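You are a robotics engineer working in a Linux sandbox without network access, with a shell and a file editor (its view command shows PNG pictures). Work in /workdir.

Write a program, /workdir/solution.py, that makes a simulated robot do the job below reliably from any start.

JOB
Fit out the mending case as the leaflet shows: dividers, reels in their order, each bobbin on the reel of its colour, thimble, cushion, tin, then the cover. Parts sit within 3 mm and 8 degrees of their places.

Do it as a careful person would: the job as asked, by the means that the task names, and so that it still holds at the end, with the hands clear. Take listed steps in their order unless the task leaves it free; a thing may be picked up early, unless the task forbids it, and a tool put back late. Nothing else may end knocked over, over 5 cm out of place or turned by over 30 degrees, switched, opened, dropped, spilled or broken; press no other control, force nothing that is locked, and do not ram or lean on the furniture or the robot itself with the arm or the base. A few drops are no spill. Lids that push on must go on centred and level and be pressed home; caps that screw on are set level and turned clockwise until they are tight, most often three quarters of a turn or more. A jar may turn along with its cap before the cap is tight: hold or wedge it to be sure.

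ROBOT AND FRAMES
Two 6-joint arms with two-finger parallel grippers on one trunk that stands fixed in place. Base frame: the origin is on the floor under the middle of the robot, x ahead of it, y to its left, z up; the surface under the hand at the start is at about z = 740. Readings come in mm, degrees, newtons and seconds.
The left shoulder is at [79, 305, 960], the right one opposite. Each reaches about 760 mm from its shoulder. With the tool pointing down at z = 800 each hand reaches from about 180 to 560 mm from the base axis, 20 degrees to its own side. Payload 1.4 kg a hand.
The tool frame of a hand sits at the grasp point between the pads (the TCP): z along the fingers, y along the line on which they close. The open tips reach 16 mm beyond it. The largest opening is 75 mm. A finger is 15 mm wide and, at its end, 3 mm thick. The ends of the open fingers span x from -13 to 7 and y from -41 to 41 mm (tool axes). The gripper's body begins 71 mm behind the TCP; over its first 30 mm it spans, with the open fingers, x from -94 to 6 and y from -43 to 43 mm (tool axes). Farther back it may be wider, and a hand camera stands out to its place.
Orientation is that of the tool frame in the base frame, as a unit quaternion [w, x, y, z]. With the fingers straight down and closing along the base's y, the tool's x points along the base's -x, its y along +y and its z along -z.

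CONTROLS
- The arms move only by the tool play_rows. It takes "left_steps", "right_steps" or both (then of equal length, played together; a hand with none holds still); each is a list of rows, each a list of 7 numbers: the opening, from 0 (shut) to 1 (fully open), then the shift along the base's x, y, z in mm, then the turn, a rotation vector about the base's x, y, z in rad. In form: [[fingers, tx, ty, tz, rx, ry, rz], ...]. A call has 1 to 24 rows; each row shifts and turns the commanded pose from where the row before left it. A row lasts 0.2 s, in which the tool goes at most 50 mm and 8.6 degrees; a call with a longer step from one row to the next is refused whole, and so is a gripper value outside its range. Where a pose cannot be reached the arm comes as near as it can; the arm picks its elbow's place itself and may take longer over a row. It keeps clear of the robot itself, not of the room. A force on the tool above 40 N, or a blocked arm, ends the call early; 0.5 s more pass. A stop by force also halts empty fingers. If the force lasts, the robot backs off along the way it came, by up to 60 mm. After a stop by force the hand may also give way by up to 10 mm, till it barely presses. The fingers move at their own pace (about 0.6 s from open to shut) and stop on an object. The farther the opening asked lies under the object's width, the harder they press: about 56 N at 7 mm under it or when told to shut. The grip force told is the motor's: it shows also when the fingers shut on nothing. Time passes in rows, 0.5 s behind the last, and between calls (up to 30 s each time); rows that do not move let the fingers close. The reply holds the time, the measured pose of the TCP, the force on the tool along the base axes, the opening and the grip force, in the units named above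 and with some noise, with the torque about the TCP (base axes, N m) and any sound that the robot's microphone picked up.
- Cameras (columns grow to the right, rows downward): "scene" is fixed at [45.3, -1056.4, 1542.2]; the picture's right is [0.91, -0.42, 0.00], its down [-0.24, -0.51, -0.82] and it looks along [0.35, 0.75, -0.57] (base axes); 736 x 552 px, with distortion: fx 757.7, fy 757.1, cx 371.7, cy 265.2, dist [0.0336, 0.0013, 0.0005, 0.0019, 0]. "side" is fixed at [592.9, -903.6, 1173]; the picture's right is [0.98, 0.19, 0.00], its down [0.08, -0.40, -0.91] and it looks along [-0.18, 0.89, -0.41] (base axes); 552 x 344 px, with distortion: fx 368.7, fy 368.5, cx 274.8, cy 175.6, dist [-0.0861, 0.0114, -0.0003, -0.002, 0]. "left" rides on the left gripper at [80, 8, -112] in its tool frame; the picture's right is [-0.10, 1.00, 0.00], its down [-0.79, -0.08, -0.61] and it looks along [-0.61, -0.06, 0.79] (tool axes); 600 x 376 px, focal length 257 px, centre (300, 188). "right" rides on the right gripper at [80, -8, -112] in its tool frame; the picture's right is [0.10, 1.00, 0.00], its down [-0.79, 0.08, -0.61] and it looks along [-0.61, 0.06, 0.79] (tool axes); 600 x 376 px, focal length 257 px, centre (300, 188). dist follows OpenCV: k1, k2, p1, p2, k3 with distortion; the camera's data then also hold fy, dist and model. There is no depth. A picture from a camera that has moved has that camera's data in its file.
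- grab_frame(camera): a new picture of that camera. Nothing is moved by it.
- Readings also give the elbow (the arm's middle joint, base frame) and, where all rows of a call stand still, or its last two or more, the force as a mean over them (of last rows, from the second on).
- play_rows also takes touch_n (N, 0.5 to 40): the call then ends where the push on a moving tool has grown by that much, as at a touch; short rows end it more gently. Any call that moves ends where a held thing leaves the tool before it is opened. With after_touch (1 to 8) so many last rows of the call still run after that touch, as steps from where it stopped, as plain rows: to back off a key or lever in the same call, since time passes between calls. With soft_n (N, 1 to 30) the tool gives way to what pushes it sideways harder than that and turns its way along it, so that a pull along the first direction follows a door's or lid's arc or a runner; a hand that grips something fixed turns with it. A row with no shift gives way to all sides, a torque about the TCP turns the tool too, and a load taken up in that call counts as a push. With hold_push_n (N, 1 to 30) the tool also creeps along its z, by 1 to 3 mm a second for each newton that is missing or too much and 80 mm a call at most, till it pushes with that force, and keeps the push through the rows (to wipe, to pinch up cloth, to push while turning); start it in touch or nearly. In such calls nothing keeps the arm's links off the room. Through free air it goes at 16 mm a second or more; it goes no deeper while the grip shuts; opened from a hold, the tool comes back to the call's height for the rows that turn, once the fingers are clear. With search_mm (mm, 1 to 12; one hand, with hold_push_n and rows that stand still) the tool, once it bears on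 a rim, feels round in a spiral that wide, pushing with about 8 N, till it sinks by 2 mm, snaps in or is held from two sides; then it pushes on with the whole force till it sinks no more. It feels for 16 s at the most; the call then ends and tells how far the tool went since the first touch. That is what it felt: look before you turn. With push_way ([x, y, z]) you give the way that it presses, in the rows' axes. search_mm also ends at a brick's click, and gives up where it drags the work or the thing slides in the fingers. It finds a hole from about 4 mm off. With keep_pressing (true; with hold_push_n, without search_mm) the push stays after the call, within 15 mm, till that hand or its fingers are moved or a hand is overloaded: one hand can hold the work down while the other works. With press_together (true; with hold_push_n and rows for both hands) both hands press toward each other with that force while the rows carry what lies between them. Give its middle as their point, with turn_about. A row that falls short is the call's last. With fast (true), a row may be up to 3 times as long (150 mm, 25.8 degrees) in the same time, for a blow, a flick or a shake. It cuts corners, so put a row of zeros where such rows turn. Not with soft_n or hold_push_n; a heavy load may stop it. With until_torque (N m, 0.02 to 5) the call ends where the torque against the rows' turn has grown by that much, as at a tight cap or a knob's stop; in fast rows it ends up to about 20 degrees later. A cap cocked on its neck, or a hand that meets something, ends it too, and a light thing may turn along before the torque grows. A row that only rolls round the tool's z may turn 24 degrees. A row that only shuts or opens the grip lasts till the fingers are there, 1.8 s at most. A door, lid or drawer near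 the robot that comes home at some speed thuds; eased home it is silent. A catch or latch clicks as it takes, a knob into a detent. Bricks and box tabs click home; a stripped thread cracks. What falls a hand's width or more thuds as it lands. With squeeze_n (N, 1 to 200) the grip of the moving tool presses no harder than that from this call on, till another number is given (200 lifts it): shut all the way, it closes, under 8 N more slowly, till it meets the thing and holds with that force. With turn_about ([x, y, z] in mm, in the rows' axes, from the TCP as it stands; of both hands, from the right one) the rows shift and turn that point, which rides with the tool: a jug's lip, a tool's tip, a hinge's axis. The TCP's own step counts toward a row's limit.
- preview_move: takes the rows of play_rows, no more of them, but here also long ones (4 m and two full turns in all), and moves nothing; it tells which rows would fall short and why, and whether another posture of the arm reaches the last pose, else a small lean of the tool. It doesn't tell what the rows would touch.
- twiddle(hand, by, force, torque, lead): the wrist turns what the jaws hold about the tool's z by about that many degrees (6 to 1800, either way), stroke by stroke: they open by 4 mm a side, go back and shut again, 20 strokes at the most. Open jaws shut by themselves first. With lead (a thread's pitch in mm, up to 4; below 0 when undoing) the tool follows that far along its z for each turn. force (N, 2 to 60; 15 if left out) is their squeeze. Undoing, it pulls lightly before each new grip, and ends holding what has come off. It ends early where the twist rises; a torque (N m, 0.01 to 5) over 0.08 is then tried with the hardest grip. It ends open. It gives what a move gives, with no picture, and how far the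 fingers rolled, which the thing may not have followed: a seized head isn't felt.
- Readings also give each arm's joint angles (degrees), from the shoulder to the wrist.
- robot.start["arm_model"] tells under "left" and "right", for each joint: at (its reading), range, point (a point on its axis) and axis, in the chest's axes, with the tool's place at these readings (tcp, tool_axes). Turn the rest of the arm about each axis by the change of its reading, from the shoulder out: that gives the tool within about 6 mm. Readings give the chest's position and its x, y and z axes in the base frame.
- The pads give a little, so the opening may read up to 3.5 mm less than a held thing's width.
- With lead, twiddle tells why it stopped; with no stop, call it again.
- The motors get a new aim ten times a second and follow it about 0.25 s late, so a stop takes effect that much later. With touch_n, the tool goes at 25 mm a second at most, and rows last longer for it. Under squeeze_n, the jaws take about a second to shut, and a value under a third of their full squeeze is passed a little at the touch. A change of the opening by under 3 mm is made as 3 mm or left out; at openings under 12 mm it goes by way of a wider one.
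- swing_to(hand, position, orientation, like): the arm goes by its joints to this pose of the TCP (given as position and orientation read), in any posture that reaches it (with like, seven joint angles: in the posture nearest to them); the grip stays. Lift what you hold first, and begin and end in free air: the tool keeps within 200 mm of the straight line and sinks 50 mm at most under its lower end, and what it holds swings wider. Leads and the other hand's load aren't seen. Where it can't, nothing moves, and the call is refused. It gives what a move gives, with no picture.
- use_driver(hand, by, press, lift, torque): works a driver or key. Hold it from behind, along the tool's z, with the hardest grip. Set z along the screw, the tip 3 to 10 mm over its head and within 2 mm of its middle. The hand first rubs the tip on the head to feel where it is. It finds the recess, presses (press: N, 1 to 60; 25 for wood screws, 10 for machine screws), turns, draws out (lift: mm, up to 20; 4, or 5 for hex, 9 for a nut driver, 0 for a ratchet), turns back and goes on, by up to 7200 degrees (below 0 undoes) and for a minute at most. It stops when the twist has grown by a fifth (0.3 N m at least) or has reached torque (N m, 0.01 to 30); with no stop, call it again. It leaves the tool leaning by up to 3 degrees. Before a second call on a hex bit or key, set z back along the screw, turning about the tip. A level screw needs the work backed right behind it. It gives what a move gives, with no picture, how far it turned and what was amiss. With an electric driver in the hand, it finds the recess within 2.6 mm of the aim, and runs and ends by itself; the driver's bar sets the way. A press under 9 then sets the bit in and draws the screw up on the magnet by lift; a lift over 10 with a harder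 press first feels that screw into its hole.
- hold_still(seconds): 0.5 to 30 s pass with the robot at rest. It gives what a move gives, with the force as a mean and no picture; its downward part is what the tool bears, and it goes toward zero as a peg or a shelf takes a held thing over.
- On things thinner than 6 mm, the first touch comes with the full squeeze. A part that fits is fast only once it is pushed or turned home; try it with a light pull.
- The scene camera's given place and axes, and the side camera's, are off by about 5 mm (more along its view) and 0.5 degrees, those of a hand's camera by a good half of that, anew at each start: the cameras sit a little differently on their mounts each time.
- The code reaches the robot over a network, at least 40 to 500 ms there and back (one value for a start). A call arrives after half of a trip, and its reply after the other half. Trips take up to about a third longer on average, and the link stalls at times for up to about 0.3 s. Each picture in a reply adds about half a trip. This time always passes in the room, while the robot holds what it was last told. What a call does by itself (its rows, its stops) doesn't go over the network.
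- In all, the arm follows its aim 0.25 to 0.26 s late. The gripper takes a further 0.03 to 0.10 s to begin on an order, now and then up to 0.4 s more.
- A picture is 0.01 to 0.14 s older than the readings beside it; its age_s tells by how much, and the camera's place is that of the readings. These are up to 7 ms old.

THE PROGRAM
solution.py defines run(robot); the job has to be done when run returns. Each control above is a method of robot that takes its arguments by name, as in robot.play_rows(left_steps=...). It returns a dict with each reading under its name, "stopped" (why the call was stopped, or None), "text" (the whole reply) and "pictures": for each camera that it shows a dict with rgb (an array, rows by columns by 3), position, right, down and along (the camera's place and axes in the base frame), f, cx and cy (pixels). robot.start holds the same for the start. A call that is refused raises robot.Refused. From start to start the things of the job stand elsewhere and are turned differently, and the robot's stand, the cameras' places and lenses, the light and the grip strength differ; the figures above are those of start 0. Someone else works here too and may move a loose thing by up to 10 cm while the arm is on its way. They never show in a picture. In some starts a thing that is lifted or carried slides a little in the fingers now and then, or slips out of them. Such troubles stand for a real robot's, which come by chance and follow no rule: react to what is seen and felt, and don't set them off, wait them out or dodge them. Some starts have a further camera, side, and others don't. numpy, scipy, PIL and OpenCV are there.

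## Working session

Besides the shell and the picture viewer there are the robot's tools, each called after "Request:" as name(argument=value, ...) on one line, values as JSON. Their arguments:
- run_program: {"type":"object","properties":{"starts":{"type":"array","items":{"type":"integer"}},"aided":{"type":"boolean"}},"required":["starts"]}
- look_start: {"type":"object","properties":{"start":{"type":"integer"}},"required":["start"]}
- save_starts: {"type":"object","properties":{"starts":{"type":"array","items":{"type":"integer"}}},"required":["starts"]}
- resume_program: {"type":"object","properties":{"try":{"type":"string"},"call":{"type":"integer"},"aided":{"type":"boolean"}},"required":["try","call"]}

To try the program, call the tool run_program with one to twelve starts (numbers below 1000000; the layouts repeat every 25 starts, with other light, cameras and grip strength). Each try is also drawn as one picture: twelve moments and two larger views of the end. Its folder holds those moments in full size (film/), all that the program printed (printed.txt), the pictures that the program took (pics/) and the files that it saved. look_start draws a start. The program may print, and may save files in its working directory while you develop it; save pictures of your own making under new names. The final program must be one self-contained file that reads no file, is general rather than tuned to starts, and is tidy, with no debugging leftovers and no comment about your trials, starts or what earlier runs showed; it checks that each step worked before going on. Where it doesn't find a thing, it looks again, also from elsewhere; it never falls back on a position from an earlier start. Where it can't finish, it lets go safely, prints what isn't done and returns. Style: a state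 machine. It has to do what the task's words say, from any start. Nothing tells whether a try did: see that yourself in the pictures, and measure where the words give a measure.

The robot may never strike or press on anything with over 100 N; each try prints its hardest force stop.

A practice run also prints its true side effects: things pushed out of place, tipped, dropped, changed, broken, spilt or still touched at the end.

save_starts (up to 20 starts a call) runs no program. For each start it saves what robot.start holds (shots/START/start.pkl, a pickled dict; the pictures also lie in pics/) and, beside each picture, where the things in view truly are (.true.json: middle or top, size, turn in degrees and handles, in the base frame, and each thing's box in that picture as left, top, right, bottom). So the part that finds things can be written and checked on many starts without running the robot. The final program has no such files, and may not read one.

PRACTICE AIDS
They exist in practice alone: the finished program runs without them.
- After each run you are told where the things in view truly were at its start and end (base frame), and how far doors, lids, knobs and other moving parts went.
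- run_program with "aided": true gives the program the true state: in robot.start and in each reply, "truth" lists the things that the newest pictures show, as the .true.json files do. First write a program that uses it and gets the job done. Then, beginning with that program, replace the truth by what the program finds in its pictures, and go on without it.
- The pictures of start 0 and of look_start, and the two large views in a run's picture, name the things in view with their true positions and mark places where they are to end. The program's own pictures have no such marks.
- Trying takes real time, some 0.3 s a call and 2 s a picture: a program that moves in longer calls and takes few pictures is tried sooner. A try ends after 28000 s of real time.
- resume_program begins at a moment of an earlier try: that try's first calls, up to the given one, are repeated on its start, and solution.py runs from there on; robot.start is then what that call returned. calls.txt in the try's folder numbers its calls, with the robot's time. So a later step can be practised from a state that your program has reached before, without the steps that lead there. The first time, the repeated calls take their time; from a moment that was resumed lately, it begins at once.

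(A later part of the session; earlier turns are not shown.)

Request:
run_program(starts=[83,123,104,50,51,52,53,59,64,66,68,69])

```text
start 83: the program ran to its end; ended at 964 s after 874 calls; force stops 0; side effects: none; picture: runs/038_start83/film.png
truly, at the start (base frame, mm): mending case middle [618.0, 136.0, 771.0], turned 4.0 degrees; long divider middle [506.0, 367.0, 758.0], turned -95.0 degrees; short divider middle [386.0, 378.0, 758.0], turned -95.0 degrees; short divider middle [426.0, 374.0, 758.0], turned -95.0 degrees; short divider middle [466.0, 371.0, 758.0], turned -95.0 degrees; red cotton reel middle [442.0, -112.0, 759.0], turned -23.0 degrees; red bobbin middle [390.0, -263.0, 746.0], turned 155.0 degrees; blue cotton reel middle [408.0, -214.0, 759.0], turned -164.0 degrees; blue bobbin middle [469.0, -309.0, 746.0], turned 57.0 degrees; green cotton reel middle [462.0, -167.0, 759.0], turned -84.0 degrees; green bobbin middle [376.0, 5.0, 746.0], turned 78.0 degrees; black cotton reel middle [545.0, -41.0, 759.0], turned -32.0 degrees; black bobbin middle [658.0, -26.0, 746.0], turned -138.0 degrees; thimble middle [345.0, 166.0, 751.0], turned -174.0 degrees; pin cushion middle [738.0, -173.0, 760.0], turned -85.0 degrees; button tin middle [465.0, 9.0, 763.0], turned -165.0 degrees
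truly, at the end (base frame, mm): mending case middle [473.0, 77.0, 771.0], turned 18.0 degrees; long divider middle [473.0, 77.0, 760.0], turned -161.0 degrees; short divider middle [530.0, 95.0, 760.0], turned 109.0 degrees; short divider middle [473.0, 76.0, 760.0], turned 109.0 degrees; short divider middle [417.0, 57.0, 760.0], turned 108.0 degrees; red cotton reel middle [378.0, 79.0, 767.0], turned 10.0 degrees; red bobbin middle [377.0, 79.0, 792.0], turned -157.0 degrees; blue cotton reel middle [434.0, 98.0, 767.0], turned -131.0 degrees; blue bobbin middle [435.0, 98.0, 792.0], turned 104.0 degrees; green cotton reel middle [491.0, 117.0, 767.0], turned -52.0 degrees; green bobbin middle [491.0, 117.0, 792.0], turned 79.0 degrees; black cotton reel middle [548.0, 136.0, 767.0], turned -15.0 degrees; black bobbin middle [548.0, 136.0, 792.0], turned -107.0 degrees; thimble middle [399.0, 16.0, 772.0], turned 173.0 degrees; pin cushion middle [455.0, 35.0, 768.0], turned -98.0 degrees; button tin middle [512.0, 54.0, 771.0], turned -148.0 degrees
717 SEAT: the right hand does not reach that far
874 the case is fitted out

start 123: the program ran to its end; ended at 1170 s after 859 calls; force stops 0; side effects: none; picture: runs/038_start123/film.png
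truly, at the start (base frame, mm): mending case middle [501.0, 99.0, 771.0], turned -4.0 degrees; long divider middle [473.0, 396.0, 758.0], turned -93.0 degrees; short divider middle [353.0, 402.0, 758.0], turned -93.0 degrees; short divider middle [393.0, 400.0, 758.0], turned -93.0 degrees; short divider middle [433.0, 398.0, 758.0], turned -93.0 degrees; red cotton reel middle [451.0, -462.0, 759.0], turned 104.0 degrees; red bobbin middle [326.0, -181.0, 746.0], turned -54.0 degrees; blue cotton reel middle [684.0, -126.0, 759.0], turned 14.0 degrees; blue bobbin middle [384.0, -183.0, 746.0], turned -68.0 degrees; green cotton reel middle [486.0, -268.0, 759.0], turned -121.0 degrees; green bobbin middle [711.0, 42.0, 746.0], turned 141.0 degrees; black cotton reel middle [488.0, -63.0, 759.0], turned -95.0 degrees; black bobbin middle [600.0, -212.0, 746.0], turned -160.0 degrees; thimble middle [561.0, -250.0, 751.0], turned -94.0 degrees; pin cushion middle [545.0, -125.0, 760.0], turned -57.0 degrees; button tin middle [318.0, -307.0, 763.0], turned 158.0 degrees
truly, at the end (base frame, mm): mending case middle [429.0, -29.0, 771.0], turned -2.0 degrees; long divider middle [429.0, -29.0, 760.0], turned 178.0 degrees; short divider middle [489.0, -32.0, 760.0], turned 88.0 degrees; short divider middle [428.0, -29.0, 760.0], turned 88.0 degrees; short divider middle [369.0, -27.0, 760.0], turned 88.0 degrees; red cotton reel middle [340.0, 8.0, 767.0], turned 160.0 degrees; red bobbin middle [341.0, 8.0, 792.0], turned -43.0 degrees; blue cotton reel middle [400.0, 5.0, 767.0], turned 27.0 degrees; blue bobbin middle [400.0, 5.0, 792.0], turned -42.0 degrees; green cotton reel middle [460.0, 3.0, 767.0], turned -95.0 degrees; green bobbin middle [461.0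, 3.0, 792.0], turned 133.0 degrees; black cotton reel middle [520.0, 1.0, 767.0], turned -129.0 degrees; black bobbin middle [521.0, 1.0, 792.0], turned -148.0 degrees; thimble middle [338.0, -58.0, 772.0], turned -52.0 degrees; pin cushion middle [398.0, -60.0, 768.0], turned -47.0 degrees; button tin middle [456.0, -63.0, 771.0], turned -175.0 degrees
859 the case is fitted out

start 104: the program ran to its end; ended at 1016 s after 899 calls; force stops 0; side effects: none; picture: runs/038_start104/film.png
truly, at the start (base frame, mm): mending case middle [665.0, 64.0, 771.0], turned -33.0 degrees; long divider middle [551.0, 340.0, 758.0], turned -98.0 degrees; short divider middle [432.0, 358.0, 758.0], turned -98.0 degrees; short divider middle [472.0, 352.0, 758.0], turned -98.0 degrees; short divider middle [511.0, 346.0, 758.0], turned -98.0 degrees; red cotton reel middle [631.0, -191.0, 759.0], turned -146.0 degrees; red bobbin middle [534.0, -256.0, 746.0], turned -163.0 degrees; blue cotton reel middle [592.0, -301.0, 759.0], turned 93.0 degrees; blue bobbin middle [428.0, -140.0, 746.0], turned 64.0 degrees; green cotton reel middle [453.0, -288.0, 759.0], turned -54.0 degrees; green bobbin middle [699.0, -290.0, 746.0], turned -166.0 degrees; black cotton reel middle [470.0, -38.0, 759.0], turned -165.0 degrees; black bobbin middle [450.0, 102.0, 746.0], turned 116.0 degrees; thimble middle [620.0, -136.0, 751.0], turned -146.0 degrees; pin cushion middle [730.0, -137.0, 760.0], turned -78.0 degrees; button tin middle [507.0, -140.0, 763.0], turned 4.0 degrees
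truly, at the end (base frame, mm): mending case middle [486.0, 40.0, 771.0], turned -77.0 degrees; long divider middle [486.0, 40.0, 760.0], turned 103.0 degrees; short divider middle [500.0, -18.0, 760.0], turned -167.0 degrees; short divider middle [486.0, 40.0, 760.0], turned -167.0 degrees; short divider middle [473.0, 98.0, 760.0], turned -167.0 degrees; red cotton reel middle [498.0, 135.0, 767.0], turned -178.0 degrees; red bobbin middle [498.0, 135.0, 792.0], turned -120.0 degrees; blue cotton reel middle [512.0, 76.0, 767.0], turned 165.0 degrees; blue bobbin middle [512.0, 76.0, 792.0], turned 92.0 degrees; green cotton reel middle [525.0, 17.0, 767.0], turned 19.0 degrees; green bobbin middle [526.0, 18.0, 792.0], turned -122.0 degrees; black cotton reel middle [539.0, -41.0, 767.0], turned -123.0 degrees; black bobbin middle [539.0, -41.0, 792.0], turned 114.0 degrees; thimble middle [434.0, 121.0, 772.0], turned -118.0 degrees; pin cushion middle [448.0, 62.0, 768.0], turned -21.0 degrees; button tin middle [461.0, 3.0, 771.0], turned 62.0 degrees
547 PICK: the blue bobbin is not where it was
809 PICK: the cover is not where it was
824 PICK: the left hand does not reach that far
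899 the case is fitted out

start 50: the program ran to its end; ended at 1848 s after 1687 calls; force stops 0; side effects: none; picture: runs/038_start50/film.png
truly, at the start (base frame, mm): mending case middle [566.0, -50.0, 771.0], turned 179.0 degrees; long divider middle [477.0, 298.0, 758.0], turned -75.0 degrees; short divider middle [361.0, 267.0, 758.0], turned -75.0 degrees; short divider middle [400.0, 278.0, 758.0], turned -75.0 degrees; short divider middle [438.0, 288.0, 758.0], turned -75.0 degrees; red cotton reel middle [512.0, -197.0, 759.0], turned -4.0 degrees; red bobbin middle [376.0, -409.0, 746.0], turned -168.0 degrees; blue cotton reel middle [404.0, -191.0, 759.0], turned -91.0 degrees; blue bobbin middle [685.0, -167.0, 746.0], turned -36.0 degrees; green cotton reel middle [616.0, -411.0, 759.0], turned -46.0 degrees; green bobbin middle [365.0, -265.0, 746.0], turned -102.0 degrees; black cotton reel middle [427.0, -440.0, 759.0], turned 178.0 degrees; black bobbin middle [532.0, -447.0, 746.0], turned 144.0 degrees; thimble middle [354.0, 16.0, 751.0], turned -10.0 degrees; pin cushion middle [514.0, -289.0, 760.0], turned 148.0 degrees; button tin middle [658.0, -272.0, 763.0], turned -113.0 degrees
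truly, at the end (base frame, mm): mending case middle [566.0, -50.0, 771.0], turned 179.0 degrees; long divider middle [477.0, 298.0, 758.0], turned -75.0 degrees; short divider middle [361.0, 267.0, 758.0], turned -75.0 degrees; short divider middle [400.0, 278.0, 758.0], turned -75.0 degrees; short divider middle [438.0, 288.0, 758.0], turned -75.0 degrees; red cotton reel middle [512.0, -197.0, 759.0], turned -4.0 degrees; red bobbin middle [376.0, -409.0, 746.0], turned -168.0 degrees; blue cotton reel middle [404.0, -191.0, 759.0], turned -91.0 degrees; blue bobbin middle [685.0, -167.0, 746.0], turned -36.0 degrees; green cotton reel middle [616.0, -411.0, 759.0], turned -46.0 degrees; green bobbin middle [365.0, -265.0, 746.0], turned -102.0 degrees; black cotton reel middle [427.0, -440.0, 759.0], turned 178.0 degrees; black bobbin middle [532.0, -447.0, 746.0], turned 144.0 degrees; thimble middle [453.0, 82.0, 752.0], turned 105.0 degrees; pin cushion middle [514.0, -289.0, 760.0], turned 148.0 degrees; button tin middle [658.0, -272.0, 763.0], turned -113.0 degrees
120 SET_DOWN: the left hand was stopped: stopped in row 3 (left hand): the held thing left the tool; the commanded pose is now the measured one
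295 SEARCH: not found: thimble
469 SEARCH: not found: thimble
643 SEARCH: not found: thimble
817 SEARCH: not found: thimble
991 SEARCH: not found: thimble
1165 SEARCH: not found: thimble
1339 SEARCH: not found: thimble
1513 SEARCH: not found: thimble
1687 SEARCH: not found: thimble

start 51: the program did not end by itself; ended at 116 s after 103 calls; force stops 0; side effects: none; picture: runs/038_start51/film.png
truly, at the start (base frame, mm): mending case middle [492.0, 13.0, 771.0], turned 94.0 degrees; long divider middle [463.0, 334.0, 758.0], turned -91.0 degrees; short divider middle [343.0, 337.0, 758.0], turned -91.0 degrees; short divider middle [383.0, 336.0, 758.0], turned -91.0 degrees; short divider middle [423.0, 335.0, 758.0], turned -91.0 degrees; red cotton reel middle [543.0, -287.0, 759.0], turned 143.0 degrees; red bobbin middle [367.0, -40.0, 746.0], turned 100.0 degrees; blue cotton reel middle [507.0, -173.0, 759.0], turned 11.0 degrees; blue bobbin middle [639.0, -94.0, 746.0], turned 47.0 degrees; green cotton reel middle [537.0, -474.0, 759.0], turned 78.0 degrees; green bobbin middle [584.0, -229.0, 746.0], turned 125.0 degrees; black cotton reel middle [326.0, 46.0, 759.0], turned 79.0 degrees; black bobbin middle [380.0, -150.0, 746.0], turned -154.0 degrees; thimble middle [628.0, -284.0, 751.0], turned 50.0 degrees; pin cushion middle [642.0, -341.0, 760.0], turned 145.0 degrees; button tin middle [538.0, -373.0, 763.0], turned -172.0 degrees
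truly, at the end (base frame, mm): mending case middle [492.0, 13.0, 771.0], turned 94.0 degrees; long divider middle [463.0, 334.0, 758.0], turned -91.0 degrees; short divider middle [343.0, 337.0, 758.0], turned -91.0 degrees; short divider middle [383.0, 336.0, 758.0], turned -91.0 degrees; short divider middle [423.0, 335.0, 758.0], turned -91.0 degrees; red cotton reel middle [543.0, -287.0, 759.0], turned 143.0 degrees; red bobbin middle [367.0, -40.0, 746.0], turned 100.0 degrees; blue cotton reel middle [507.0, -173.0, 759.0], turned 11.0 degrees; blue bobbin middle [639.0, -94.0, 746.0], turned 47.0 degrees; green cotton reel middle [537.0, -474.0, 759.0], turned 78.0 degrees; green bobbin middle [584.0, -229.0, 746.0], turned 125.0 degrees; black cotton reel middle [326.0, 46.0, 759.0], turned 79.0 degrees; black bobbin middle [380.0, -150.0, 746.0], turned -154.0 degrees; thimble middle [628.0, -284.0, 751.0], turned 50.0 degrees; pin cushion middle [642.0, -341.0, 760.0], turned 145.0 degrees; button tin middle [538.0, -373.0, 763.0], turned -172.0 degrees

start 52: the program ran to its end; ended at 1187 s after 813 calls; force stops 0; side effects: none; picture: runs/038_start52/film.png
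truly, at the start (base frame, mm): mending case middle [430.0, 22.0, 771.0], turned -91.0 degrees; long divider middle [371.0, 305.0, 758.0], turned -105.0 degrees; short divider middle [255.0, 335.0, 758.0], turned -105.0 degrees; short divider middle [293.0, 325.0, 758.0], turned -105.0 degrees; short divider middle [332.0, 315.0, 758.0], turned -105.0 degrees; red cotton reel middle [318.0, 16.0, 759.0], turned 164.0 degrees; red bobbin middle [286.0, -158.0, 746.0], turned -21.0 degrees; blue cotton reel middle [444.0, -452.0, 759.0], turned -163.0 degrees; blue bobbin middle [530.0, -385.0, 746.0], turned 9.0 degrees; green cotton reel middle [423.0, -195.0, 759.0], turned -142.0 degrees; green bobbin middle [479.0, -173.0, 746.0], turned -44.0 degrees; black cotton reel middle [332.0, -229.0, 759.0], turned -133.0 degrees; black bobbin middle [259.0, 7.0, 746.0], turned -114.0 degrees; thimble middle [275.0, -45.0, 751.0], turned 156.0 degrees; pin cushion middle [268.0, -319.0, 760.0], turned 124.0 degrees; button tin middle [264.0, -471.0, 763.0], turned 172.0 degrees
truly, at the end (base frame, mm): mending case middle [430.0, 22.0, 771.0], turned -91.0 degrees; long divider middle [431.0, 22.0, 760.0], turned 89.0 degrees; short divider middle [429.0, -38.0, 760.0], turned 178.0 degrees; short divider middle [431.0, 22.0, 760.0], turned 179.0 degrees; short divider middle [432.0, 82.0, 760.0], turned 179.0 degrees; red cotton reel middle [465.0, 112.0, 767.0], turned 144.0 degrees; red bobbin middle [466.0, 112.0, 792.0], turned 6.0 degrees; blue cotton reel middle [463.0, 51.0, 767.0], turned -76.0 degrees; blue bobbin middle [464.0, 52.0, 792.0], turned 66.0 degrees; green cotton reel middle [462.0, -9.0, 767.0], turned -111.0 degrees; green bobbin middle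 [463.0, -8.0, 792.0], turned -15.0 degrees; black cotton reel middle [461.0, -69.0, 767.0], turned -90.0 degrees; black bobbin middle [461.0, -68.0, 792.0], turned -147.0 degrees; thimble middle [400.0, 112.0, 772.0], turned -177.0 degrees; pin cushion middle [397.0, 53.0, 768.0], turned -149.0 degrees; button tin middle [397.0, -7.0, 771.0], turned -86.0 degrees
460 PICK: the green reel is not where it was
813 the case is fitted out

start 53: the program ran to its end; ended at 1758 s after 1628 calls; force stops 0; side effects: none; picture: runs/038_start53/film.png
truly, at the start (base frame, mm): mending case middle [504.0, 145.0, 771.0], turned -88.0 degrees; long divider middle [480.0, 460.0, 758.0], turned -56.0 degrees; short divider middle [382.0, 392.0, 758.0], turned -56.0 degrees; short divider middle [414.0, 415.0, 758.0], turned -56.0 degrees; short divider middle [447.0, 437.0, 758.0], turned -56.0 degrees; red cotton reel middle [656.0, 200.0, 759.0], turned -135.0 degrees; red bobbin middle [458.0, -143.0, 746.0], turned 96.0 degrees; blue cotton reel middle [379.0, -199.0, 759.0], turned 79.0 degrees; blue bobbin middle [511.0, -181.0, 746.0], turned -49.0 degrees; green cotton reel middle [458.0, -86.0, 759.0], turned 98.0 degrees; green bobbin middle [646.0, 50.0, 746.0], turned 11.0 degrees; black cotton reel middle [350.0, 68.0, 759.0], turned -74.0 degrees; black bobbin middle [325.0, -133.0, 746.0], turned -98.0 degrees; thimble middle [389.0, 196.0, 751.0], turned -40.0 degrees; pin cushion middle [623.0, -249.0, 760.0], turned -2.0 degrees; button tin middle [341.0, 138.0, 763.0], turned 99.0 degrees
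truly, at the end (base frame, mm): mending case middle [404.0, -1.0, 771.0], turned -73.0 degrees; long divider middle [404.0, -2.0, 760.0], turned -73.0 degrees; short divider middle [381.0, 392.0, 758.0], turned -56.0 degrees; short divider middle [414.0, 415.0, 758.0], turned -56.0 degrees; short divider middle [444.0, 195.0, 742.0], turned -15.0 degrees; red cotton reel middle [656.0, 200.0, 759.0], turned -135.0 degrees; red bobbin middle [559.0, -147.0, 746.0], turned 96.0 degrees; blue cotton reel middle [379.0, -199.0, 759.0], turned 79.0 degrees; blue bobbin middle [511.0, -181.0, 746.0], turned -49.0 degrees; green cotton reel middle [440.0, -207.0, 759.0], turned 83.0 degrees; green bobbin middle [646.0, 50.0, 746.0], turned 11.0 degrees; black cotton reel middle [345.0, 293.0, 759.0], turned -29.0 degrees; black bobbin middle [325.0, -133.0, 746.0], turned -98.0 degrees; thimble middle [325.0, 235.0, 751.0], turned -40.0 degrees; pin cushion middle [623.0, -249.0, 760.0], turned -2.0 degrees; button tin middle [522.0, 313.0, 763.0], turned 129.0 degrees
348 SEAT: the long divider does not go in
409 SEAT: the left hand was stopped: stopped in row 9 (left hand): the held thing left the tool; the commanded pose is now the measured one
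584 SEARCH: not found: short divider 1
758 SEARCH: not found: short divider 1
932 SEARCH: not found: short divider 1
1106 SEARCH: not found: short divider 1
1280 SEARCH: not found: short divider 1
1454 SEARCH: not found: short divider 1
1628 SEARCH: not found: short divider 1

start 59: the program ran to its end; ended at 1064 s after 984 calls; force stops 0; side effects: none; picture: runs/038_start59/film.png
truly, at the start (base frame, mm): mending case middle [499.0, 97.0, 771.0], turned 5.0 degrees; long divider middle [433.0, 388.0, 758.0], turned -86.0 degrees; short divider middle [313.0, 380.0, 758.0], turned -86.0 degrees; short divider middle [353.0, 383.0, 758.0], turned -86.0 degrees; short divider middle [393.0, 385.0, 758.0], turned -86.0 degrees; red cotton reel middle [525.0, -192.0, 759.0], turned -134.0 degrees; red bobbin middle [317.0, 69.0, 746.0], turned -170.0 degrees; blue cotton reel middle [373.0, -77.0, 759.0], turned 84.0 degrees; blue bobbin middle [281.0, -332.0, 746.0], turned -178.0 degrees; green cotton reel middle [419.0, -228.0, 759.0], turned -31.0 degrees; green bobbin middle [581.0, -47.0, 746.0], turned -65.0 degrees; black cotton reel middle [481.0, -25.0, 759.0], turned 86.0 degrees; black bobbin middle [518.0, -358.0, 746.0], turned -107.0 degrees; thimble middle [281.0, 245.0, 751.0], turned -106.0 degrees; pin cushion middle [297.0, 141.0, 760.0], turned -145.0 degrees; button tin middle [425.0, -308.0, 763.0], turned 47.0 degrees
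truly, at the end (base frame, mm): mending case middle [407.0, -8.0, 771.0], turned 5.0 degrees; long divider middle [407.0, -8.0, 760.0], turned -175.0 degrees; short divider middle [467.0, -2.0, 760.0], turned 95.0 degrees; short divider middle [407.0, -8.0, 760.0], turned 95.0 degrees; short divider middle [347.0, -13.0, 760.0], turned 95.0 degrees; red cotton reel middle [315.0, 17.0, 767.0], turned -113.0 degrees; red bobbin middle [314.0, 17.0, 792.0], turned -171.0 degrees; blue cotton reel middle [373.0, 23.0, 767.0], turned 88.0 degrees; blue bobbin middle [373.0, 22.0, 792.0], turned -82.0 degrees; green cotton reel middle [434.0, 28.0, 767.0], turned -4.0 degrees; green bobbin middle [434.0, 28.0, 792.0], turned -27.0 degrees; black cotton reel middle [494.0, 33.0, 767.0], turned 91.0 degrees; black bobbin middle [494.0, 33.0, 792.0], turned -42.0 degrees; thimble middle [321.0, -49.0, 772.0], turned -115.0 degrees; pin cushion middle [380.0, -43.0, 768.0], turned -170.0 degrees; button tin middle [440.0, -38.0, 771.0], turned 82.0 degrees
656 SEAT: the green bobbin does not go in
743 SEAT: the black bobbin does not go in
756 SET_DOWN: the black bobbin is not where it was
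812 SEAT: the black bobbin does not go in
984 the case is fitted out

start 64: the program ran to its end; ended at 929 s after 830 calls; force stops 0; side effects: none; picture: runs/038_start64/film.png
truly, at the start (base frame, mm): mending case middle [566.0, 100.0, 771.0], turned 130.0 degrees; long divider middle [470.0, 437.0, 758.0], turned -71.0 degrees; short divider middle [356.0, 398.0, 758.0], turned -71.0 degrees; short divider middle [394.0, 411.0, 758.0], turned -71.0 degrees; short divider middle [432.0, 424.0, 758.0], turned -71.0 degrees; red cotton reel middle [319.0, 23.0, 759.0], turned -18.0 degrees; red bobbin middle [635.0, -153.0, 746.0], turned 95.0 degrees; blue cotton reel middle [570.0, -348.0, 759.0], turned -134.0 degrees; blue bobbin middle [431.0, -273.0, 746.0], turned 150.0 degrees; green cotton reel middle [567.0, -215.0, 759.0], turned 75.0 degrees; green bobbin middle [358.0, -104.0, 746.0], turned -169.0 degrees; black cotton reel middle [472.0, -355.0, 759.0], turned 60.0 degrees; black bobbin middle [346.0, -286.0, 746.0], turned 69.0 degrees; thimble middle [597.0, -296.0, 751.0], turned 71.0 degrees; pin cushion middle [657.0, -260.0, 760.0], turned 132.0 degrees; button tin middle [457.0, -208.0, 763.0], turned 121.0 degrees
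truly, at the end (base frame, mm): mending case middle [451.0, 26.0, 771.0], turned 116.0 degrees; long divider middle [451.0, 26.0, 760.0], turned -64.0 degrees; short divider middle [425.0, 81.0, 760.0], turned -154.0 degrees; short divider middle [451.0, 27.0, 760.0], turned -154.0 degrees; short divider middle [477.0, -28.0, 760.0], turned -154.0 degrees; red cotton reel middle [461.0, -69.0, 767.0], turned 18.0 degrees; red bobbin middle [461.0, -69.0, 792.0], turned 99.0 degrees; blue cotton reel middle [434.0, -15.0, 767.0], turned -44.0 degrees; blue bobbin middle [435.0, -15.0, 792.0], turned -170.0 degrees; green cotton reel middle [409.0, 39.0, 767.0], turned 147.0 degrees; green bobbin middle [409.0, 39.0, 792.0], turned -160.0 degrees; black cotton reel middle [383.0, 92.0, 767.0], turned 159.0 degrees; black bobbin middle [383.0, 92.0, 792.0], turned 109.0 degrees; thimble middle [521.0, -40.0, 772.0], turned 98.0 degrees; pin cushion middle [493.0, 14.0, 768.0], turned -112.0 degrees; button tin middle [468.0, 67.0, 771.0], turned 177.0 degrees
577 SEAT: the black bobbin does not go in
762 SEAT: the left hand was stopped: stopped in row 5 (left hand): the held thing left the tool; the commanded pose is now the measured one
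830 the case is fitted out

start 66: the program did not end by itself; ended at 166 s after 103 calls; force stops 0; side effects: none; picture: runs/038_start66/film.png
truly, at the start (base frame, mm): mending case middle [540.0, 110.0, 771.0], turned 132.0 degrees; long divider middle [484.0, 412.0, 758.0], turned -96.0 degrees; short divider middle [365.0, 425.0, 758.0], turned -96.0 degrees; short divider middle [405.0, 421.0, 758.0], turned -96.0 degrees; short divider middle [444.0, 416.0, 758.0], turned -96.0 degrees; red cotton reel middle [471.0, -141.0, 759.0], turned -74.0 degrees; red bobbin middle [416.0, -153.0, 746.0], turned -164.0 degrees; blue cotton reel middle [356.0, 234.0, 759.0], turned 128.0 degrees; blue bobbin middle [364.0, -122.0, 746.0], turned -40.0 degrees; green cotton reel middle [316.0, -50.0, 759.0], turned 163.0 degrees; green bobbin middle [320.0, -386.0, 746.0], turned -144.0 degrees; black cotton reel middle [519.0, -202.0, 759.0], turned 83.0 degrees; black bobbin middle [557.0, -126.0, 746.0], turned -87.0 degrees; thimble middle [661.0, -170.0, 751.0], turned 104.0 degrees; pin cushion middle [416.0, -341.0, 760.0], turned 9.0 degrees; button tin middle [494.0, -291.0, 763.0], turned -75.0 degrees
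truly, at the end (base frame, mm): mending case middle [540.0, 110.0, 771.0], turned 132.0 degrees; long divider middle [484.0, 412.0, 758.0], turned -96.0 degrees; short divider middle [365.0, 425.0, 758.0], turned -96.0 degrees; short divider middle [405.0, 421.0, 758.0], turned -96.0 degrees; short divider middle [444.0, 416.0, 758.0], turned -96.0 degrees; red cotton reel middle [471.0, -141.0, 759.0], turned -74.0 degrees; red bobbin middle [416.0, -153.0, 746.0], turned -164.0 degrees; blue cotton reel middle [356.0, 234.0, 759.0], turned 128.0 degrees; blue bobbin middle [364.0, -122.0, 746.0], turned -40.0 degrees; green cotton reel middle [316.0, -50.0, 759.0], turned 163.0 degrees; green bobbin middle [320.0, -386.0, 746.0], turned -144.0 degrees; black cotton reel middle [519.0, -202.0, 759.0], turned 83.0 degrees; black bobbin middle [557.0, -126.0, 746.0], turned -87.0 degrees; thimble middle [661.0, -170.0, 751.0], turned 104.0 degrees; pin cushion middle [416.0, -341.0, 760.0], turned 9.0 degrees; button tin middle [494.0, -291.0, 763.0], turned -75.0 degrees

start 68: the program ran to its end; ended at 1104 s after 795 calls; force stops 0; side effects: none; picture: runs/038_start68/film.png
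truly, at the start (base frame, mm): mending case middle [503.0, 130.0, 771.0], turned 90.0 degrees; long divider middle [516.0, 403.0, 758.0], turned -88.0 degrees; short divider middle [396.0, 397.0, 758.0], turned -88.0 degrees; short divider middle [436.0, 399.0, 758.0], turned -88.0 degrees; short divider middle [476.0, 401.0, 758.0], turned -88.0 degrees; red cotton reel middle [419.0, -187.0, 759.0], turned -115.0 degrees; red bobbin middle [597.0, -126.0, 746.0], turned -101.0 degrees; blue cotton reel middle [639.0, -8.0, 759.0], turned -123.0 degrees; blue bobbin middle [506.0, -173.0, 746.0], turned 161.0 degrees; green cotton reel middle [538.0, -222.0, 759.0], turned -162.0 degrees; green bobbin middle [389.0, 222.0, 746.0], turned -87.0 degrees; black cotton reel middle [646.0, 80.0, 759.0], turned -175.0 degrees; black bobbin middle [362.0, 38.0, 746.0], turned 53.0 degrees; thimble middle [608.0, -76.0, 751.0], turned -68.0 degrees; pin cushion middle [655.0, -279.0, 760.0], turned 157.0 degrees; button tin middle [512.0, -279.0, 763.0], turned 69.0 degrees
truly, at the end (base frame, mm): mending case middle [423.0, 100.0, 771.0], turned 89.0 degrees; long divider middle [423.0, 100.0, 760.0], turned 89.0 degrees; short divider middle [425.0, 160.0, 760.0], turned 179.0 degrees; short divider middle [424.0, 100.0, 760.0], turned 179.0 degrees; short divider middle [423.0, 40.0, 760.0], turned 179.0 degrees; red cotton reel middle [389.0, 10.0, 767.0], turned -69.0 degrees; red bobbin middle [389.0, 11.0, 792.0], turned -72.0 degrees; blue cotton reel middle [390.0, 70.0, 767.0], turned -95.0 degrees; blue bobbin middle [390.0, 70.0, 792.0], turned -170.0 degrees; green cotton reel middle [391.0, 130.0, 767.0], turned -134.0 degrees; green bobbin middle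 [391.0, 131.0, 792.0], turned -177.0 degrees; black cotton reel middle [392.0, 190.0, 767.0], turned 138.0 degrees; black bobbin middle [392.0, 190.0, 792.0], turned 68.0 degrees; thimble middle [455.0, 9.0, 772.0], turned -39.0 degrees; pin cushion middle [456.0, 70.0, 768.0], turned -114.0 degrees; button tin middle [457.0, 130.0, 771.0], turned 128.0 degrees
795 the case is fitted out

start 69: the program ran to its end; ended at 989 s after 858 calls; force stops 0; side effects: none; picture: runs/038_start69/film.png
truly, at the start (base frame, mm): mending case middle [607.0, 112.0, 771.0], turned 19.0 degrees; long divider middle [520.0, 421.0, 758.0], turned -95.0 degrees; short divider middle [401.0, 431.0, 758.0], turned -95.0 degrees; short divider middle [440.0, 428.0, 758.0], turned -95.0 degrees; short divider middle [480.0, 425.0, 758.0], turned -95.0 degrees; red cotton reel middle [416.0, -153.0, 759.0], turned 149.0 degrees; red bobbin middle [624.0, -54.0, 746.0], turned 179.0 degrees; blue cotton reel middle [731.0, -104.0, 759.0], turned -22.0 degrees; blue bobbin middle [613.0, -306.0, 746.0], turned -11.0 degrees; green cotton reel middle [401.0, -211.0, 759.0], turned -151.0 degrees; green bobbin middle [663.0, -193.0, 746.0], turned 42.0 degrees; black cotton reel middle [360.0, -304.0, 759.0], turned 109.0 degrees; black bobbin middle [495.0, -290.0, 746.0], turned 8.0 degrees; thimble middle [426.0, 269.0, 751.0], turned 9.0 degrees; pin cushion middle [414.0, 135.0, 760.0], turned 18.0 degrees; button tin middle [501.0, -121.0, 763.0], turned -113.0 degrees
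truly, at the end (base frame, mm): mending case middle [495.0, 36.0, 771.0], turned 19.0 degrees; long divider middle [495.0, 36.0, 760.0], turned -161.0 degrees; short divider middle [552.0, 55.0, 760.0], turned 109.0 degrees; short divider middle [495.0, 35.0, 760.0], turned 109.0 degrees; short divider middle [438.0, 16.0, 760.0], turned 109.0 degrees; red cotton reel middle [399.0, 38.0, 767.0], turned 139.0 degrees; red bobbin middle [399.0, 37.0, 792.0], turned -130.0 degrees; blue cotton reel middle [456.0, 57.0, 767.0], turned 0.0 degrees; blue bobbin middle [456.0, 57.0, 792.0], turned 22.0 degrees; green cotton reel middle [512.0, 77.0, 767.0], turned -129.0 degrees; green bobbin middle [513.0, 76.0, 792.0], turned 93.0 degrees; black cotton reel middle [569.0, 97.0, 767.0], turned -171.0 degrees; black bobbin middle [570.0, 96.0, 792.0], turned 68.0 degrees; thimble middle [421.0, -24.0, 772.0], turned -30.0 degrees; pin cushion middle [478.0, -5.0, 768.0], turned 39.0 degrees; button tin middle [535.0, 15.0, 771.0], turned -122.0 degrees
658 PICK: the black bobbin is not where it was
858 the case is fitted out
```

```bash
cd /workdir; for s in 51 66; do echo == $s; ls runs/038_start$s | head -20; tail -30 runs/038_start$s/printed.txt; tail -15 runs/038_start$s/log.txt; tail -5 runs/038_start$s/calls.txt | cut -c1-300; done
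```

```text
== 51
calls.pkl
calls.txt
ck
film
film.png
log.txt
pics
printed.txt
solution.py
103    found leaflet [ 769.  -146.3  740. ] -4.5
103    found rack [469.1 342.3 741. ] -90.4
103    found cushion [ 658.2 -335.9  740.3] -0.0
103    found tin [ 551.9 -368.6  739.9] 0.0
103    found red reel [ 555.2 -282.1  740.1] 0.0
103    found blue reel [ 518.5 -163.6  739.9] -0.0
103    found green reel [ 554.9 -469.7  740.1] -0.0
103    found black reel [336.8  49.6 740. ] -0.0
103    found red bobbin [379.3 -36.4 739.9] -0.0
103    found blue bobbin [650.  -87.6 739.9] 0.0
103    found green bobbin [ 597.5 -223.9  740. ] -0.0
103    found black bobbin [ 391.6 -142.3  740. ] -0.0
103    found thimble [ 639.7 -278.   740. ] -0.0
103    found cover [716.3 348.5 740.7] 140.7
103 STATE PLAN  t=116 cpu=26
99 112.7 s hold_still
100 112.7 s grab_frame
101 114.5 s play_rows
102 115.5 s hold_still
103 115.7 s grab_frame
== 66
calls.pkl
calls.txt
ck
film
film.png
log.txt
pics
printed.txt
solution.py
103    found leaflet [766.  48. 740.] 0.0
103    found rack [479.4 415.7 742.2] -95.8
103    found cushion [ 421.6 -337.6  739.8] 0.0
103    found tin [ 498.8 -286.7  739.8] 0.0
103    found red reel [ 476.5 -135.1  740. ] 0.0
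103    found blue reel [359.1 234.3 740.2] 0.0
103    found green reel [320.2 -45.6 739.9] -0.0
103    found black reel [ 525.5 -195.4  739.9] 0.0
103    found red bobbin [ 422.  -149.2  739.9] -0.0
103    found blue bobbin [ 371.4 -119.4  740.1] -0.0
103    found green bobbin [ 325.8 -384.7  740. ] -0.0
103    found black bobbin [ 562.4 -113.7  740. ] 0.0
103    found thimble [ 665.1 -163.7  739.9] 0.0
103    found cover [680.5 451.8 739.3] 113.5
103 STATE PLAN  t=165 cpu=26
99 160.8 s hold_still
100 161.4 s grab_frame
101 163.8 s play_rows
102 165.4 s hold_still
103 165.9 s grab_frame
```

```bash
cd /workdir/dev
cat src/70_job.py
```

```text
# ---------------------------------------------------------------- the job

State = enum.Enum("State", "CALIBRATE SEARCH PLAN PULL_CASE PICK SET_DOWN SEAT CHECK TAKE_OUT "
                           "RECOVER FINISH DONE")

# Views as (swivel, tilt, distance), and the points of the table to look at as (x, y, tilt).
CALIBRATION_VIEWS = ((0, 5, 260), (55, 0, 260), (25, 25, 280), (-25, 25, 280), (-55, 0, 260),
                     (0, 30, 380))
TABLE_POINTS = ((660, 100, 15), (660, 290, 15), (660, 480, 15), (480, 480, 5), (480, 290, 5),
                (480, 100, 5), (300, 100, 0), (300, 290, 0), (300, 480, 0))
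CHECK_VIEWS = (None, (45, 15, 200), (-45, 15, 200), (0, 15, 240))
PLANS_PER_PART, SETBACKS_PER_PART, RESEATINGS = 40, 10, 2
SEATED_WITHIN = 4.3


class Job:
    """The state machine. Each state is the method of its name, which returns the next state."""

    def __init__(self, robot):
        self.link = Link(robot)
        self.arms = [Arm(self.link, "right"), Arm(self.link, "left")]
        self.bench = Bench(self.arms)
        self.case = self.bench.case
        self.calibrated, self.station, self.move, self.pull = False, None, None, None
        self.last_seen, self.confirmed = {}, set()
        self.plans, self.setbacks = collections.Counter(), collections.Counter()
        self.attempts, self.doubts = collections.Counter(), collections.Counter()
        self.unchecked, self.grip_spoilt = False, False

    def run(self):
        state = State.CALIBRATE
        while state is not State.DONE:
            state = self.step(state)

    def step(self, state):
        try:
            return getattr(self, state.name.lower())()
        except Setback as setback:
            print(f"{state.name}: {setback}")
            stage = len(self.bench.left_to_do())
            self.setbacks[stage] += 1
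            if self.setbacks[stage] > SETBACKS_PER_PART + 2:
                return self.report()
            giving_up = self.setbacks[stage] > SETBACKS_PER_PART
            return State.FINISH if giving_up else State.RECOVER

    # ---- states

    def calibrate(self):
        """Learn each arm's errors from several views of the case."""
        calibration, landmark = Calibration(self.arms), None
        for arm in self.arms:
            for least_support, place in ((0.85, (400, 250)), (0.75, (330, 450)), (0.6, (500, 150))):
                if arm.find_fingers(least_support):
                    break
                self.look_at(arm, place * np.array([1, arm.sign]), 0, 0, 340)
            else:
                raise Setback(f"the {arm.side} hand's camera does not show its fingers")
        for arm in self.arms:
            self.glimpse_case(arm)
            views = 0
            for view in CALIBRATION_VIEWS:
                picture = self.look_at(arm, self.case.pose[:2, 3], *view)
                before, fit = self.case.pose, self.case.fit_roughly(picture)
                if not fit:
                    self.glimpse_case(arm)
                    continue
                if landmark is None or views and norm(difference(before, fit.pose)[3:5]) > 25:
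                    landmark = calibration.new_landmark(fit.pose)
                calibration.add(landmark, arm, picture, fit)
                calibration.solve()
                self.case.put(standing(*calibration.landmarks[landmark]))
                views += 1
            if views < 4:
                raise Setback(f"the {arm.side} hand saw too little of the case")
        self.calibrated = True
        return State.SEARCH

    def search(self):
        """Find what is missing: first where it was last seen, then all over the table."""
        bench = self.bench
        for pictures in self.ways_to_look():
            for thing in bench.missing():
                if thing.find(pictures, bench.screens(thing)):
                    was = self.last_seen.pop(thing, np.eye(4))
                    if thing in bench.parts and norm((was - thing.pose)[:2, 3]) < 8:
                        self.confirmed.add(thing)
            if not bench.missing():
                if bench.area is None:
                    bench.mark_area()
                return State.PLAN
        raise Setback("not found: " + ", ".join(thing.name for thing in bench.missing()))

    def plan(self):
        bench = self.bench
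        if not self.calibrated:
            return State.CALIBRATE
        if bench.missing():
            return State.SEARCH
        if self.unchecked:
            return State.CHECK
        if not bench.left_to_do():
            return State.FINISH
        due = bench.left_to_do()[0]
        self.plans[due] += 1
        if self.plans[due] > PLANS_PER_PART:
            raise Setback(f"there is no headway with the {due.name}")
        for part in (arm.load for arm in self.arms if arm.load):
            if part is due and not self.grip_spoilt:
                return self.begin(part, bench.plan_next(part))
            return self.begin(part, bench.plan_stopover(part, self.case.pose[None]))
        if self.station is None or norm(difference(self.station, self.case.pose)) > 12:
            path = bench.plan_station()
            if path is not None:
                loose = bench.loose_parts()
                for part in itertools.compress(loose, bench.in_the_way(path, loose)):
                    return self.begin(part, bench.plan_stopover(part, path))
                self.pull = bench.plan_pull(path)
                return State.PULL_CASE
            self.station = self.case.pose
        move = bench.plan_next(due)
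        for part in () if move else bench.blockers(due):
            return self.begin(part, bench.plan_stopover(part, self.case.pose[None]))
        return self.begin(due, move)

    def pull_case(self):
        """Slide the case over the table by one of its walls."""
        _, arm, grip, path = self.pull
        self.take_hold(arm, self.case, grip)
        for stop in np.array_split(path[1:], len(path) // 6 + 1):
            arm.glide(stop[-1] @ grip, 10)
            self.case.put(arm.pose @ inv(grip))
            self.measure(arm, self.case)
            if norm(difference(stop[-1], self.case.pose) * (2, 2, 2, 1, 1, 1)) > 22:
                break
        self.let_go(arm, self.case)
        self.measure(arm, self.case)
        return State.PLAN

    def pick(self):
        _, arm, part, source, grip, _, seating = self.move
        if arm.load is not part:
            part.put(source, part.holder)
            self.take_hold(arm, part, grip)
            slide = to_twist(inv(arm.pose) @ part.pose @ grip) * (0, 1, 0, 1, 0, 1)
            part.put(arm.pose @ from_twist(slide) @ inv(grip), arm)
            arm.load, self.grip_spoilt = part, False
            arm.glide(arm.raised(arm.pose, 12), 6)
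            arm.glide(arm.raised(arm.pose, 25), 13)
            self.measure_load(arm, arm.look())
        return State.SEAT if seating else State.SET_DOWN

    def set_down(self):
        _, arm, part, _, _, spot, _ = self.move
        self.go(arm, arm.raised(spot @ inv(part.local), 30))
        self.measure_load(arm, arm.look())
        arm.glide(shifted(spot, 8 * EZ) @ inv(part.local), 12)
        arm.glide(shifted(spot, -(4 if self.grip_spoilt else 1.5) * EZ) @ inv(part.local), 4)
        part.put(levelled(part.pose))
        self.let_go(arm, part)
        self.measure(arm, part)
        return State.PLAN

    def seat(self):
        """Lower the part into its place, watching the case from the hand that holds the part."""
        _, arm, part, _, _, seat, _ = self.move
        self.go(arm, self.holding_at(shifted(seat, part.approach * EZ)))
        for _ in range(part.tries_per_grip):
            self.measure_load(arm, self.measure(arm, self.case))
            offset = part.offsets[self.attempts[part] % len(part.offsets)]
            over_entry, *stages = seat @ standing(*offset, 0) @ part.way_in()
            self.line_up(over_entry)
            self.attempts[part] += 1
            if self.lower(stages):
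                arm.glide(arm.pose)
                part.put(self.case.pose @ seat, self.case)
                self.unchecked = True
                self.let_go(arm, part)
                return State.CHECK
            self.draw_out()
        self.grip_spoilt = True
        raise Setback(f"the {part.name} does not go in")

    def check(self):
        """See that the part sits where it should, now that the hand has let go."""
        _, arm, part, *_ = self.move
        case_seen = False
        for view in CHECK_VIEWS:
            picture = self.look_at(arm, part.pose[:2, 3], *view) if view else arm.look()
            if self.case.follow(picture, self.bench.screens(self.case)):
                case_seen = True
                if part.sits(picture, self.bench.screens(part)):
                    print(f"in place: {part.name}")
                    self.unchecked = False
                    return State.PLAN
        if not case_seen:
            self.lose(self.case)
            raise Setback("the case is not where it was")
        self.unchecked = False
        self.doubts[part] += 1
        print(f"not seen in its place: {part.name}")
        return State.TAKE_OUT if self.doubts[part] <= RESEATINGS else State.PLAN

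    def take_out(self):
        """Take a part that doesn't sit right out again, with the grip that let go of it."""
        _, arm, part, _, grip, _, _ = self.move
        self.go(arm, arm.raised(part.pose @ grip, 60))
        self.measure(arm, self.case)
        arm.settle(arm.raised(part.pose @ grip, HOVER), [PINCH], 1.3, 2)
        arm.settle(part.pose @ grip, [PINCH], 1.3, 2)
        arm.set_jaws(0, squeeze_n=part.squeeze)
        if not self.grips(arm, part):
            self.lose(part)
            raise Setback(f"the {part.name} is not in the case")
        part.put(arm.pose @ inv(grip), arm)
        arm.load, self.grip_spoilt = part, True
        self.draw_out()
        return State.PLAN

    def recover(self):
        """Take stock of what the hands hold, and bring them up into free air."""
        for arm in self.arms:
            if arm.load and not self.grips(arm, arm.load):
                self.lose(arm.load)
                arm.load = None
            if not arm.load and arm.opening == 0:
                arm.set_jaws(max(arm.width + 10, 20))
            rise = TABLE + 125 - arm.pose[2, 3]
            if rise > 5:
                arm.glide(arm.raised(arm.pose, rise), 15)
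        return State.PLAN

    def finish(self):
        """Put down what is still held, and take the hands away."""
        for arm in self.arms:
            if arm.load:
                while self.last_seen:
                    Thing.put(*self.last_seen.popitem())
                self.begin(arm.load, self.bench.plan_stopover(arm.load, self.case.pose[None]))
                self.set_down()
        for arm in self.arms:
            arm.travel(arm.rest, self.bench.obstacles(arm))
        return self.report()

    def report(self):
        doubtful = [part for part, count in self.doubts.items() if count > RESEATINGS]
        names = [part.name for part in (*doubtful, *self.bench.left_to_do())]
        print("not done: " + ", ".join(names) if names else "the case is fitted out")
        return State.DONE

    # ---- looking

    def go(self, arm, target):
        """Move an arm, once the other one is out of the way."""
        for other in self.arms:
            if other is not arm and norm(difference(other.pose, other.rest)[3:]) > 40:
                other.travel(other.rest, self.bench.obstacles(other))
        arm.travel(target, self.bench.obstacles(arm))

    def look_at(self, arm, place, swivel, tilt, distance):
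        point, obstacles = np.array([*place, TABLE]), self.bench.obstacles(arm)
        self.go(arm, arm.viewpoint(point, obstacles, swivel, tilt, distance))
        return arm.look()

    def glimpse_case(self, arm):
        """Find the case roughly, with an arm whose errors aren't known yet."""
        for place in ((540, 40), (680, 40), (400, 40), (540, 240 * arm.sign)):
            picture = self.look_at(arm, place, 0, 10, 340)
            fits = [self.case.fit_roughly(picture, guess)
                    for guess in self.case.guesses([picture], ())]
            if any(fits):
                best = max(filter(None, fits), key=lambda fit: fit.count * fit.support ** 4)
                self.case.put(levelled(best.pose))
                return
        raise Setback("the case is not in sight")

    def ways_to_look(self):
        """Ever wider sets of pictures to search in."""
        for place in [frame[:3, 3] for frame in self.last_seen.values()]:
            arm = min(self.arms, key=lambda arm: arm.reach_to(place) + 150 * bool(arm.load))
            yield [self.look_at(arm, place[:2], swivel, 15, 280) for swivel in (-25, 25)]
        for swivel, back in ((0, 0), (30, 60), (-30, -60)):
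            yield [self.look_at(arm, (x - back, y * arm.sign), swivel, tilt, 280)
                   for arm in self.arms[::-1] for x, y, tilt in TABLE_POINTS]

    def lose(self, thing):
        self.last_seen[thing] = thing.pose
        thing.put(None)

    def measure(self, arm, thing):
        """Measure a thing anew, twice if it isn't as expected, and return the picture.

        One that was just confirmed from elsewhere needn't show well.
        """
        for allowed in (4, np.inf):
            before, picture = thing.pose, arm.look()
            seen = thing.follow(picture, self.bench.screens(thing)) or thing in self.confirmed
            if seen and norm(difference(before, thing.pose)[3:]) < allowed:
                return picture
        self.lose(self.bench.rack if thing.holder is self.bench.rack else thing)
        raise Setback(f"the {thing.name} is not where it was")

    def feel_load(self, arm):
        if not self.grips(arm, arm.load):
            raise Setback(f"the {arm.load.name} has slipped out")

    def measure_load(self, arm, picture):
        self.feel_load(arm)
        arm.load.follow_in_hand(picture, self.bench.screens(arm.load))

    # ---- handling

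    def begin(self, part, move):
        if not move:
            self.station = None
            if part.holder is None:
                self.lose(part)
            raise Setback(f"no way was found to move the {part.name}")
        self.move = move
        return State.PICK

    @staticmethod
    def grips(arm, thing):
        return thing.width - min(4.5, 0.6 * thing.width) < arm.width < thing.width + 2.5

    def take_hold(self, arm, thing, grip):
        arm.set_jaws(thing.opening)
        self.go(arm, arm.raised(thing.pose @ grip, 70))
        for rise, tries in ((HOVER, 0), (0, 2)):
            before = thing.pose
            self.measure(arm, thing)
            if norm(difference(before, thing.pose)[3:]) > 15:
                raise Setback(f"the {thing.name} has been moved")
            arm.settle(arm.raised(thing.pose @ grip, rise), [PINCH], 1.3, tries)
        self.confirmed.discard(thing)
        arm.set_jaws(0, squeeze_n=thing.squeeze)
        if not self.grips(arm, thing):
            raise Setback(f"the fingers missed the {thing.name}")

    def let_go(self, arm, thing):
        arm.set_jaws(thing.release)
        arm.load = None
        arm.glide(arm.raised(arm.pose, 15), 8)
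        arm.glide(arm.raised(arm.pose, 50), 25)

    def holding_at(self, aim):
        """The tool's pose that holds the part at an aim in the case's frame."""
        return self.case.pose @ aim @ inv(self.move.part.local)

    def height_over(self, aim):
        return apply(inv(self.case.pose), self.move.part.pose[:3, 3])[2] - aim[2, 3]

    def sight(self, aim):
        """How far the held part is out of line with an aim in the case."""
        arm, part = self.move.arm, self.move.part
        self.measure(arm, self.case)
        self.feel_load(arm)
        off = apply(inv(self.case.pose @ aim) @ part.pose, part.contacts) - part.contacts
        return norm(off[:, :2], axis=1).max()

    def line_up(self, aim):
        """Bring the part to the aim, as nearly in line as the joints' friction allows."""
        arm, part = self.move.arm, self.move.part
        for allowed in (1.0, 1.3, 1.6):
            arm.settle(self.holding_at(aim), apply(part.local, part.contacts), allowed, 3)
            if self.sight(aim) < allowed + 0.3:
                return

    def lower(self, stages):
        """Lower the part into its seat by stages; False if it catches on the way."""
        _, arm, part, _, _, seat, _ = self.move
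        for stage in stages:
            arm.glide(self.holding_at(stage), 4)
            if stage[2, 3] > seat[2, 3] and self.height_over(stage) > 0.4 * part.nudge:
                return False
        self.sight(seat)
        return self.height_over(seat) < SEATED_WITHIN

    def draw_out(self):
        _, arm, part, _, _, seat, _ = self.move
        arm.glide(shifted(arm.pose, (part.approach - self.height_over(seat)) * EZ), 8)


def run(robot):
    Job(robot).run()
```

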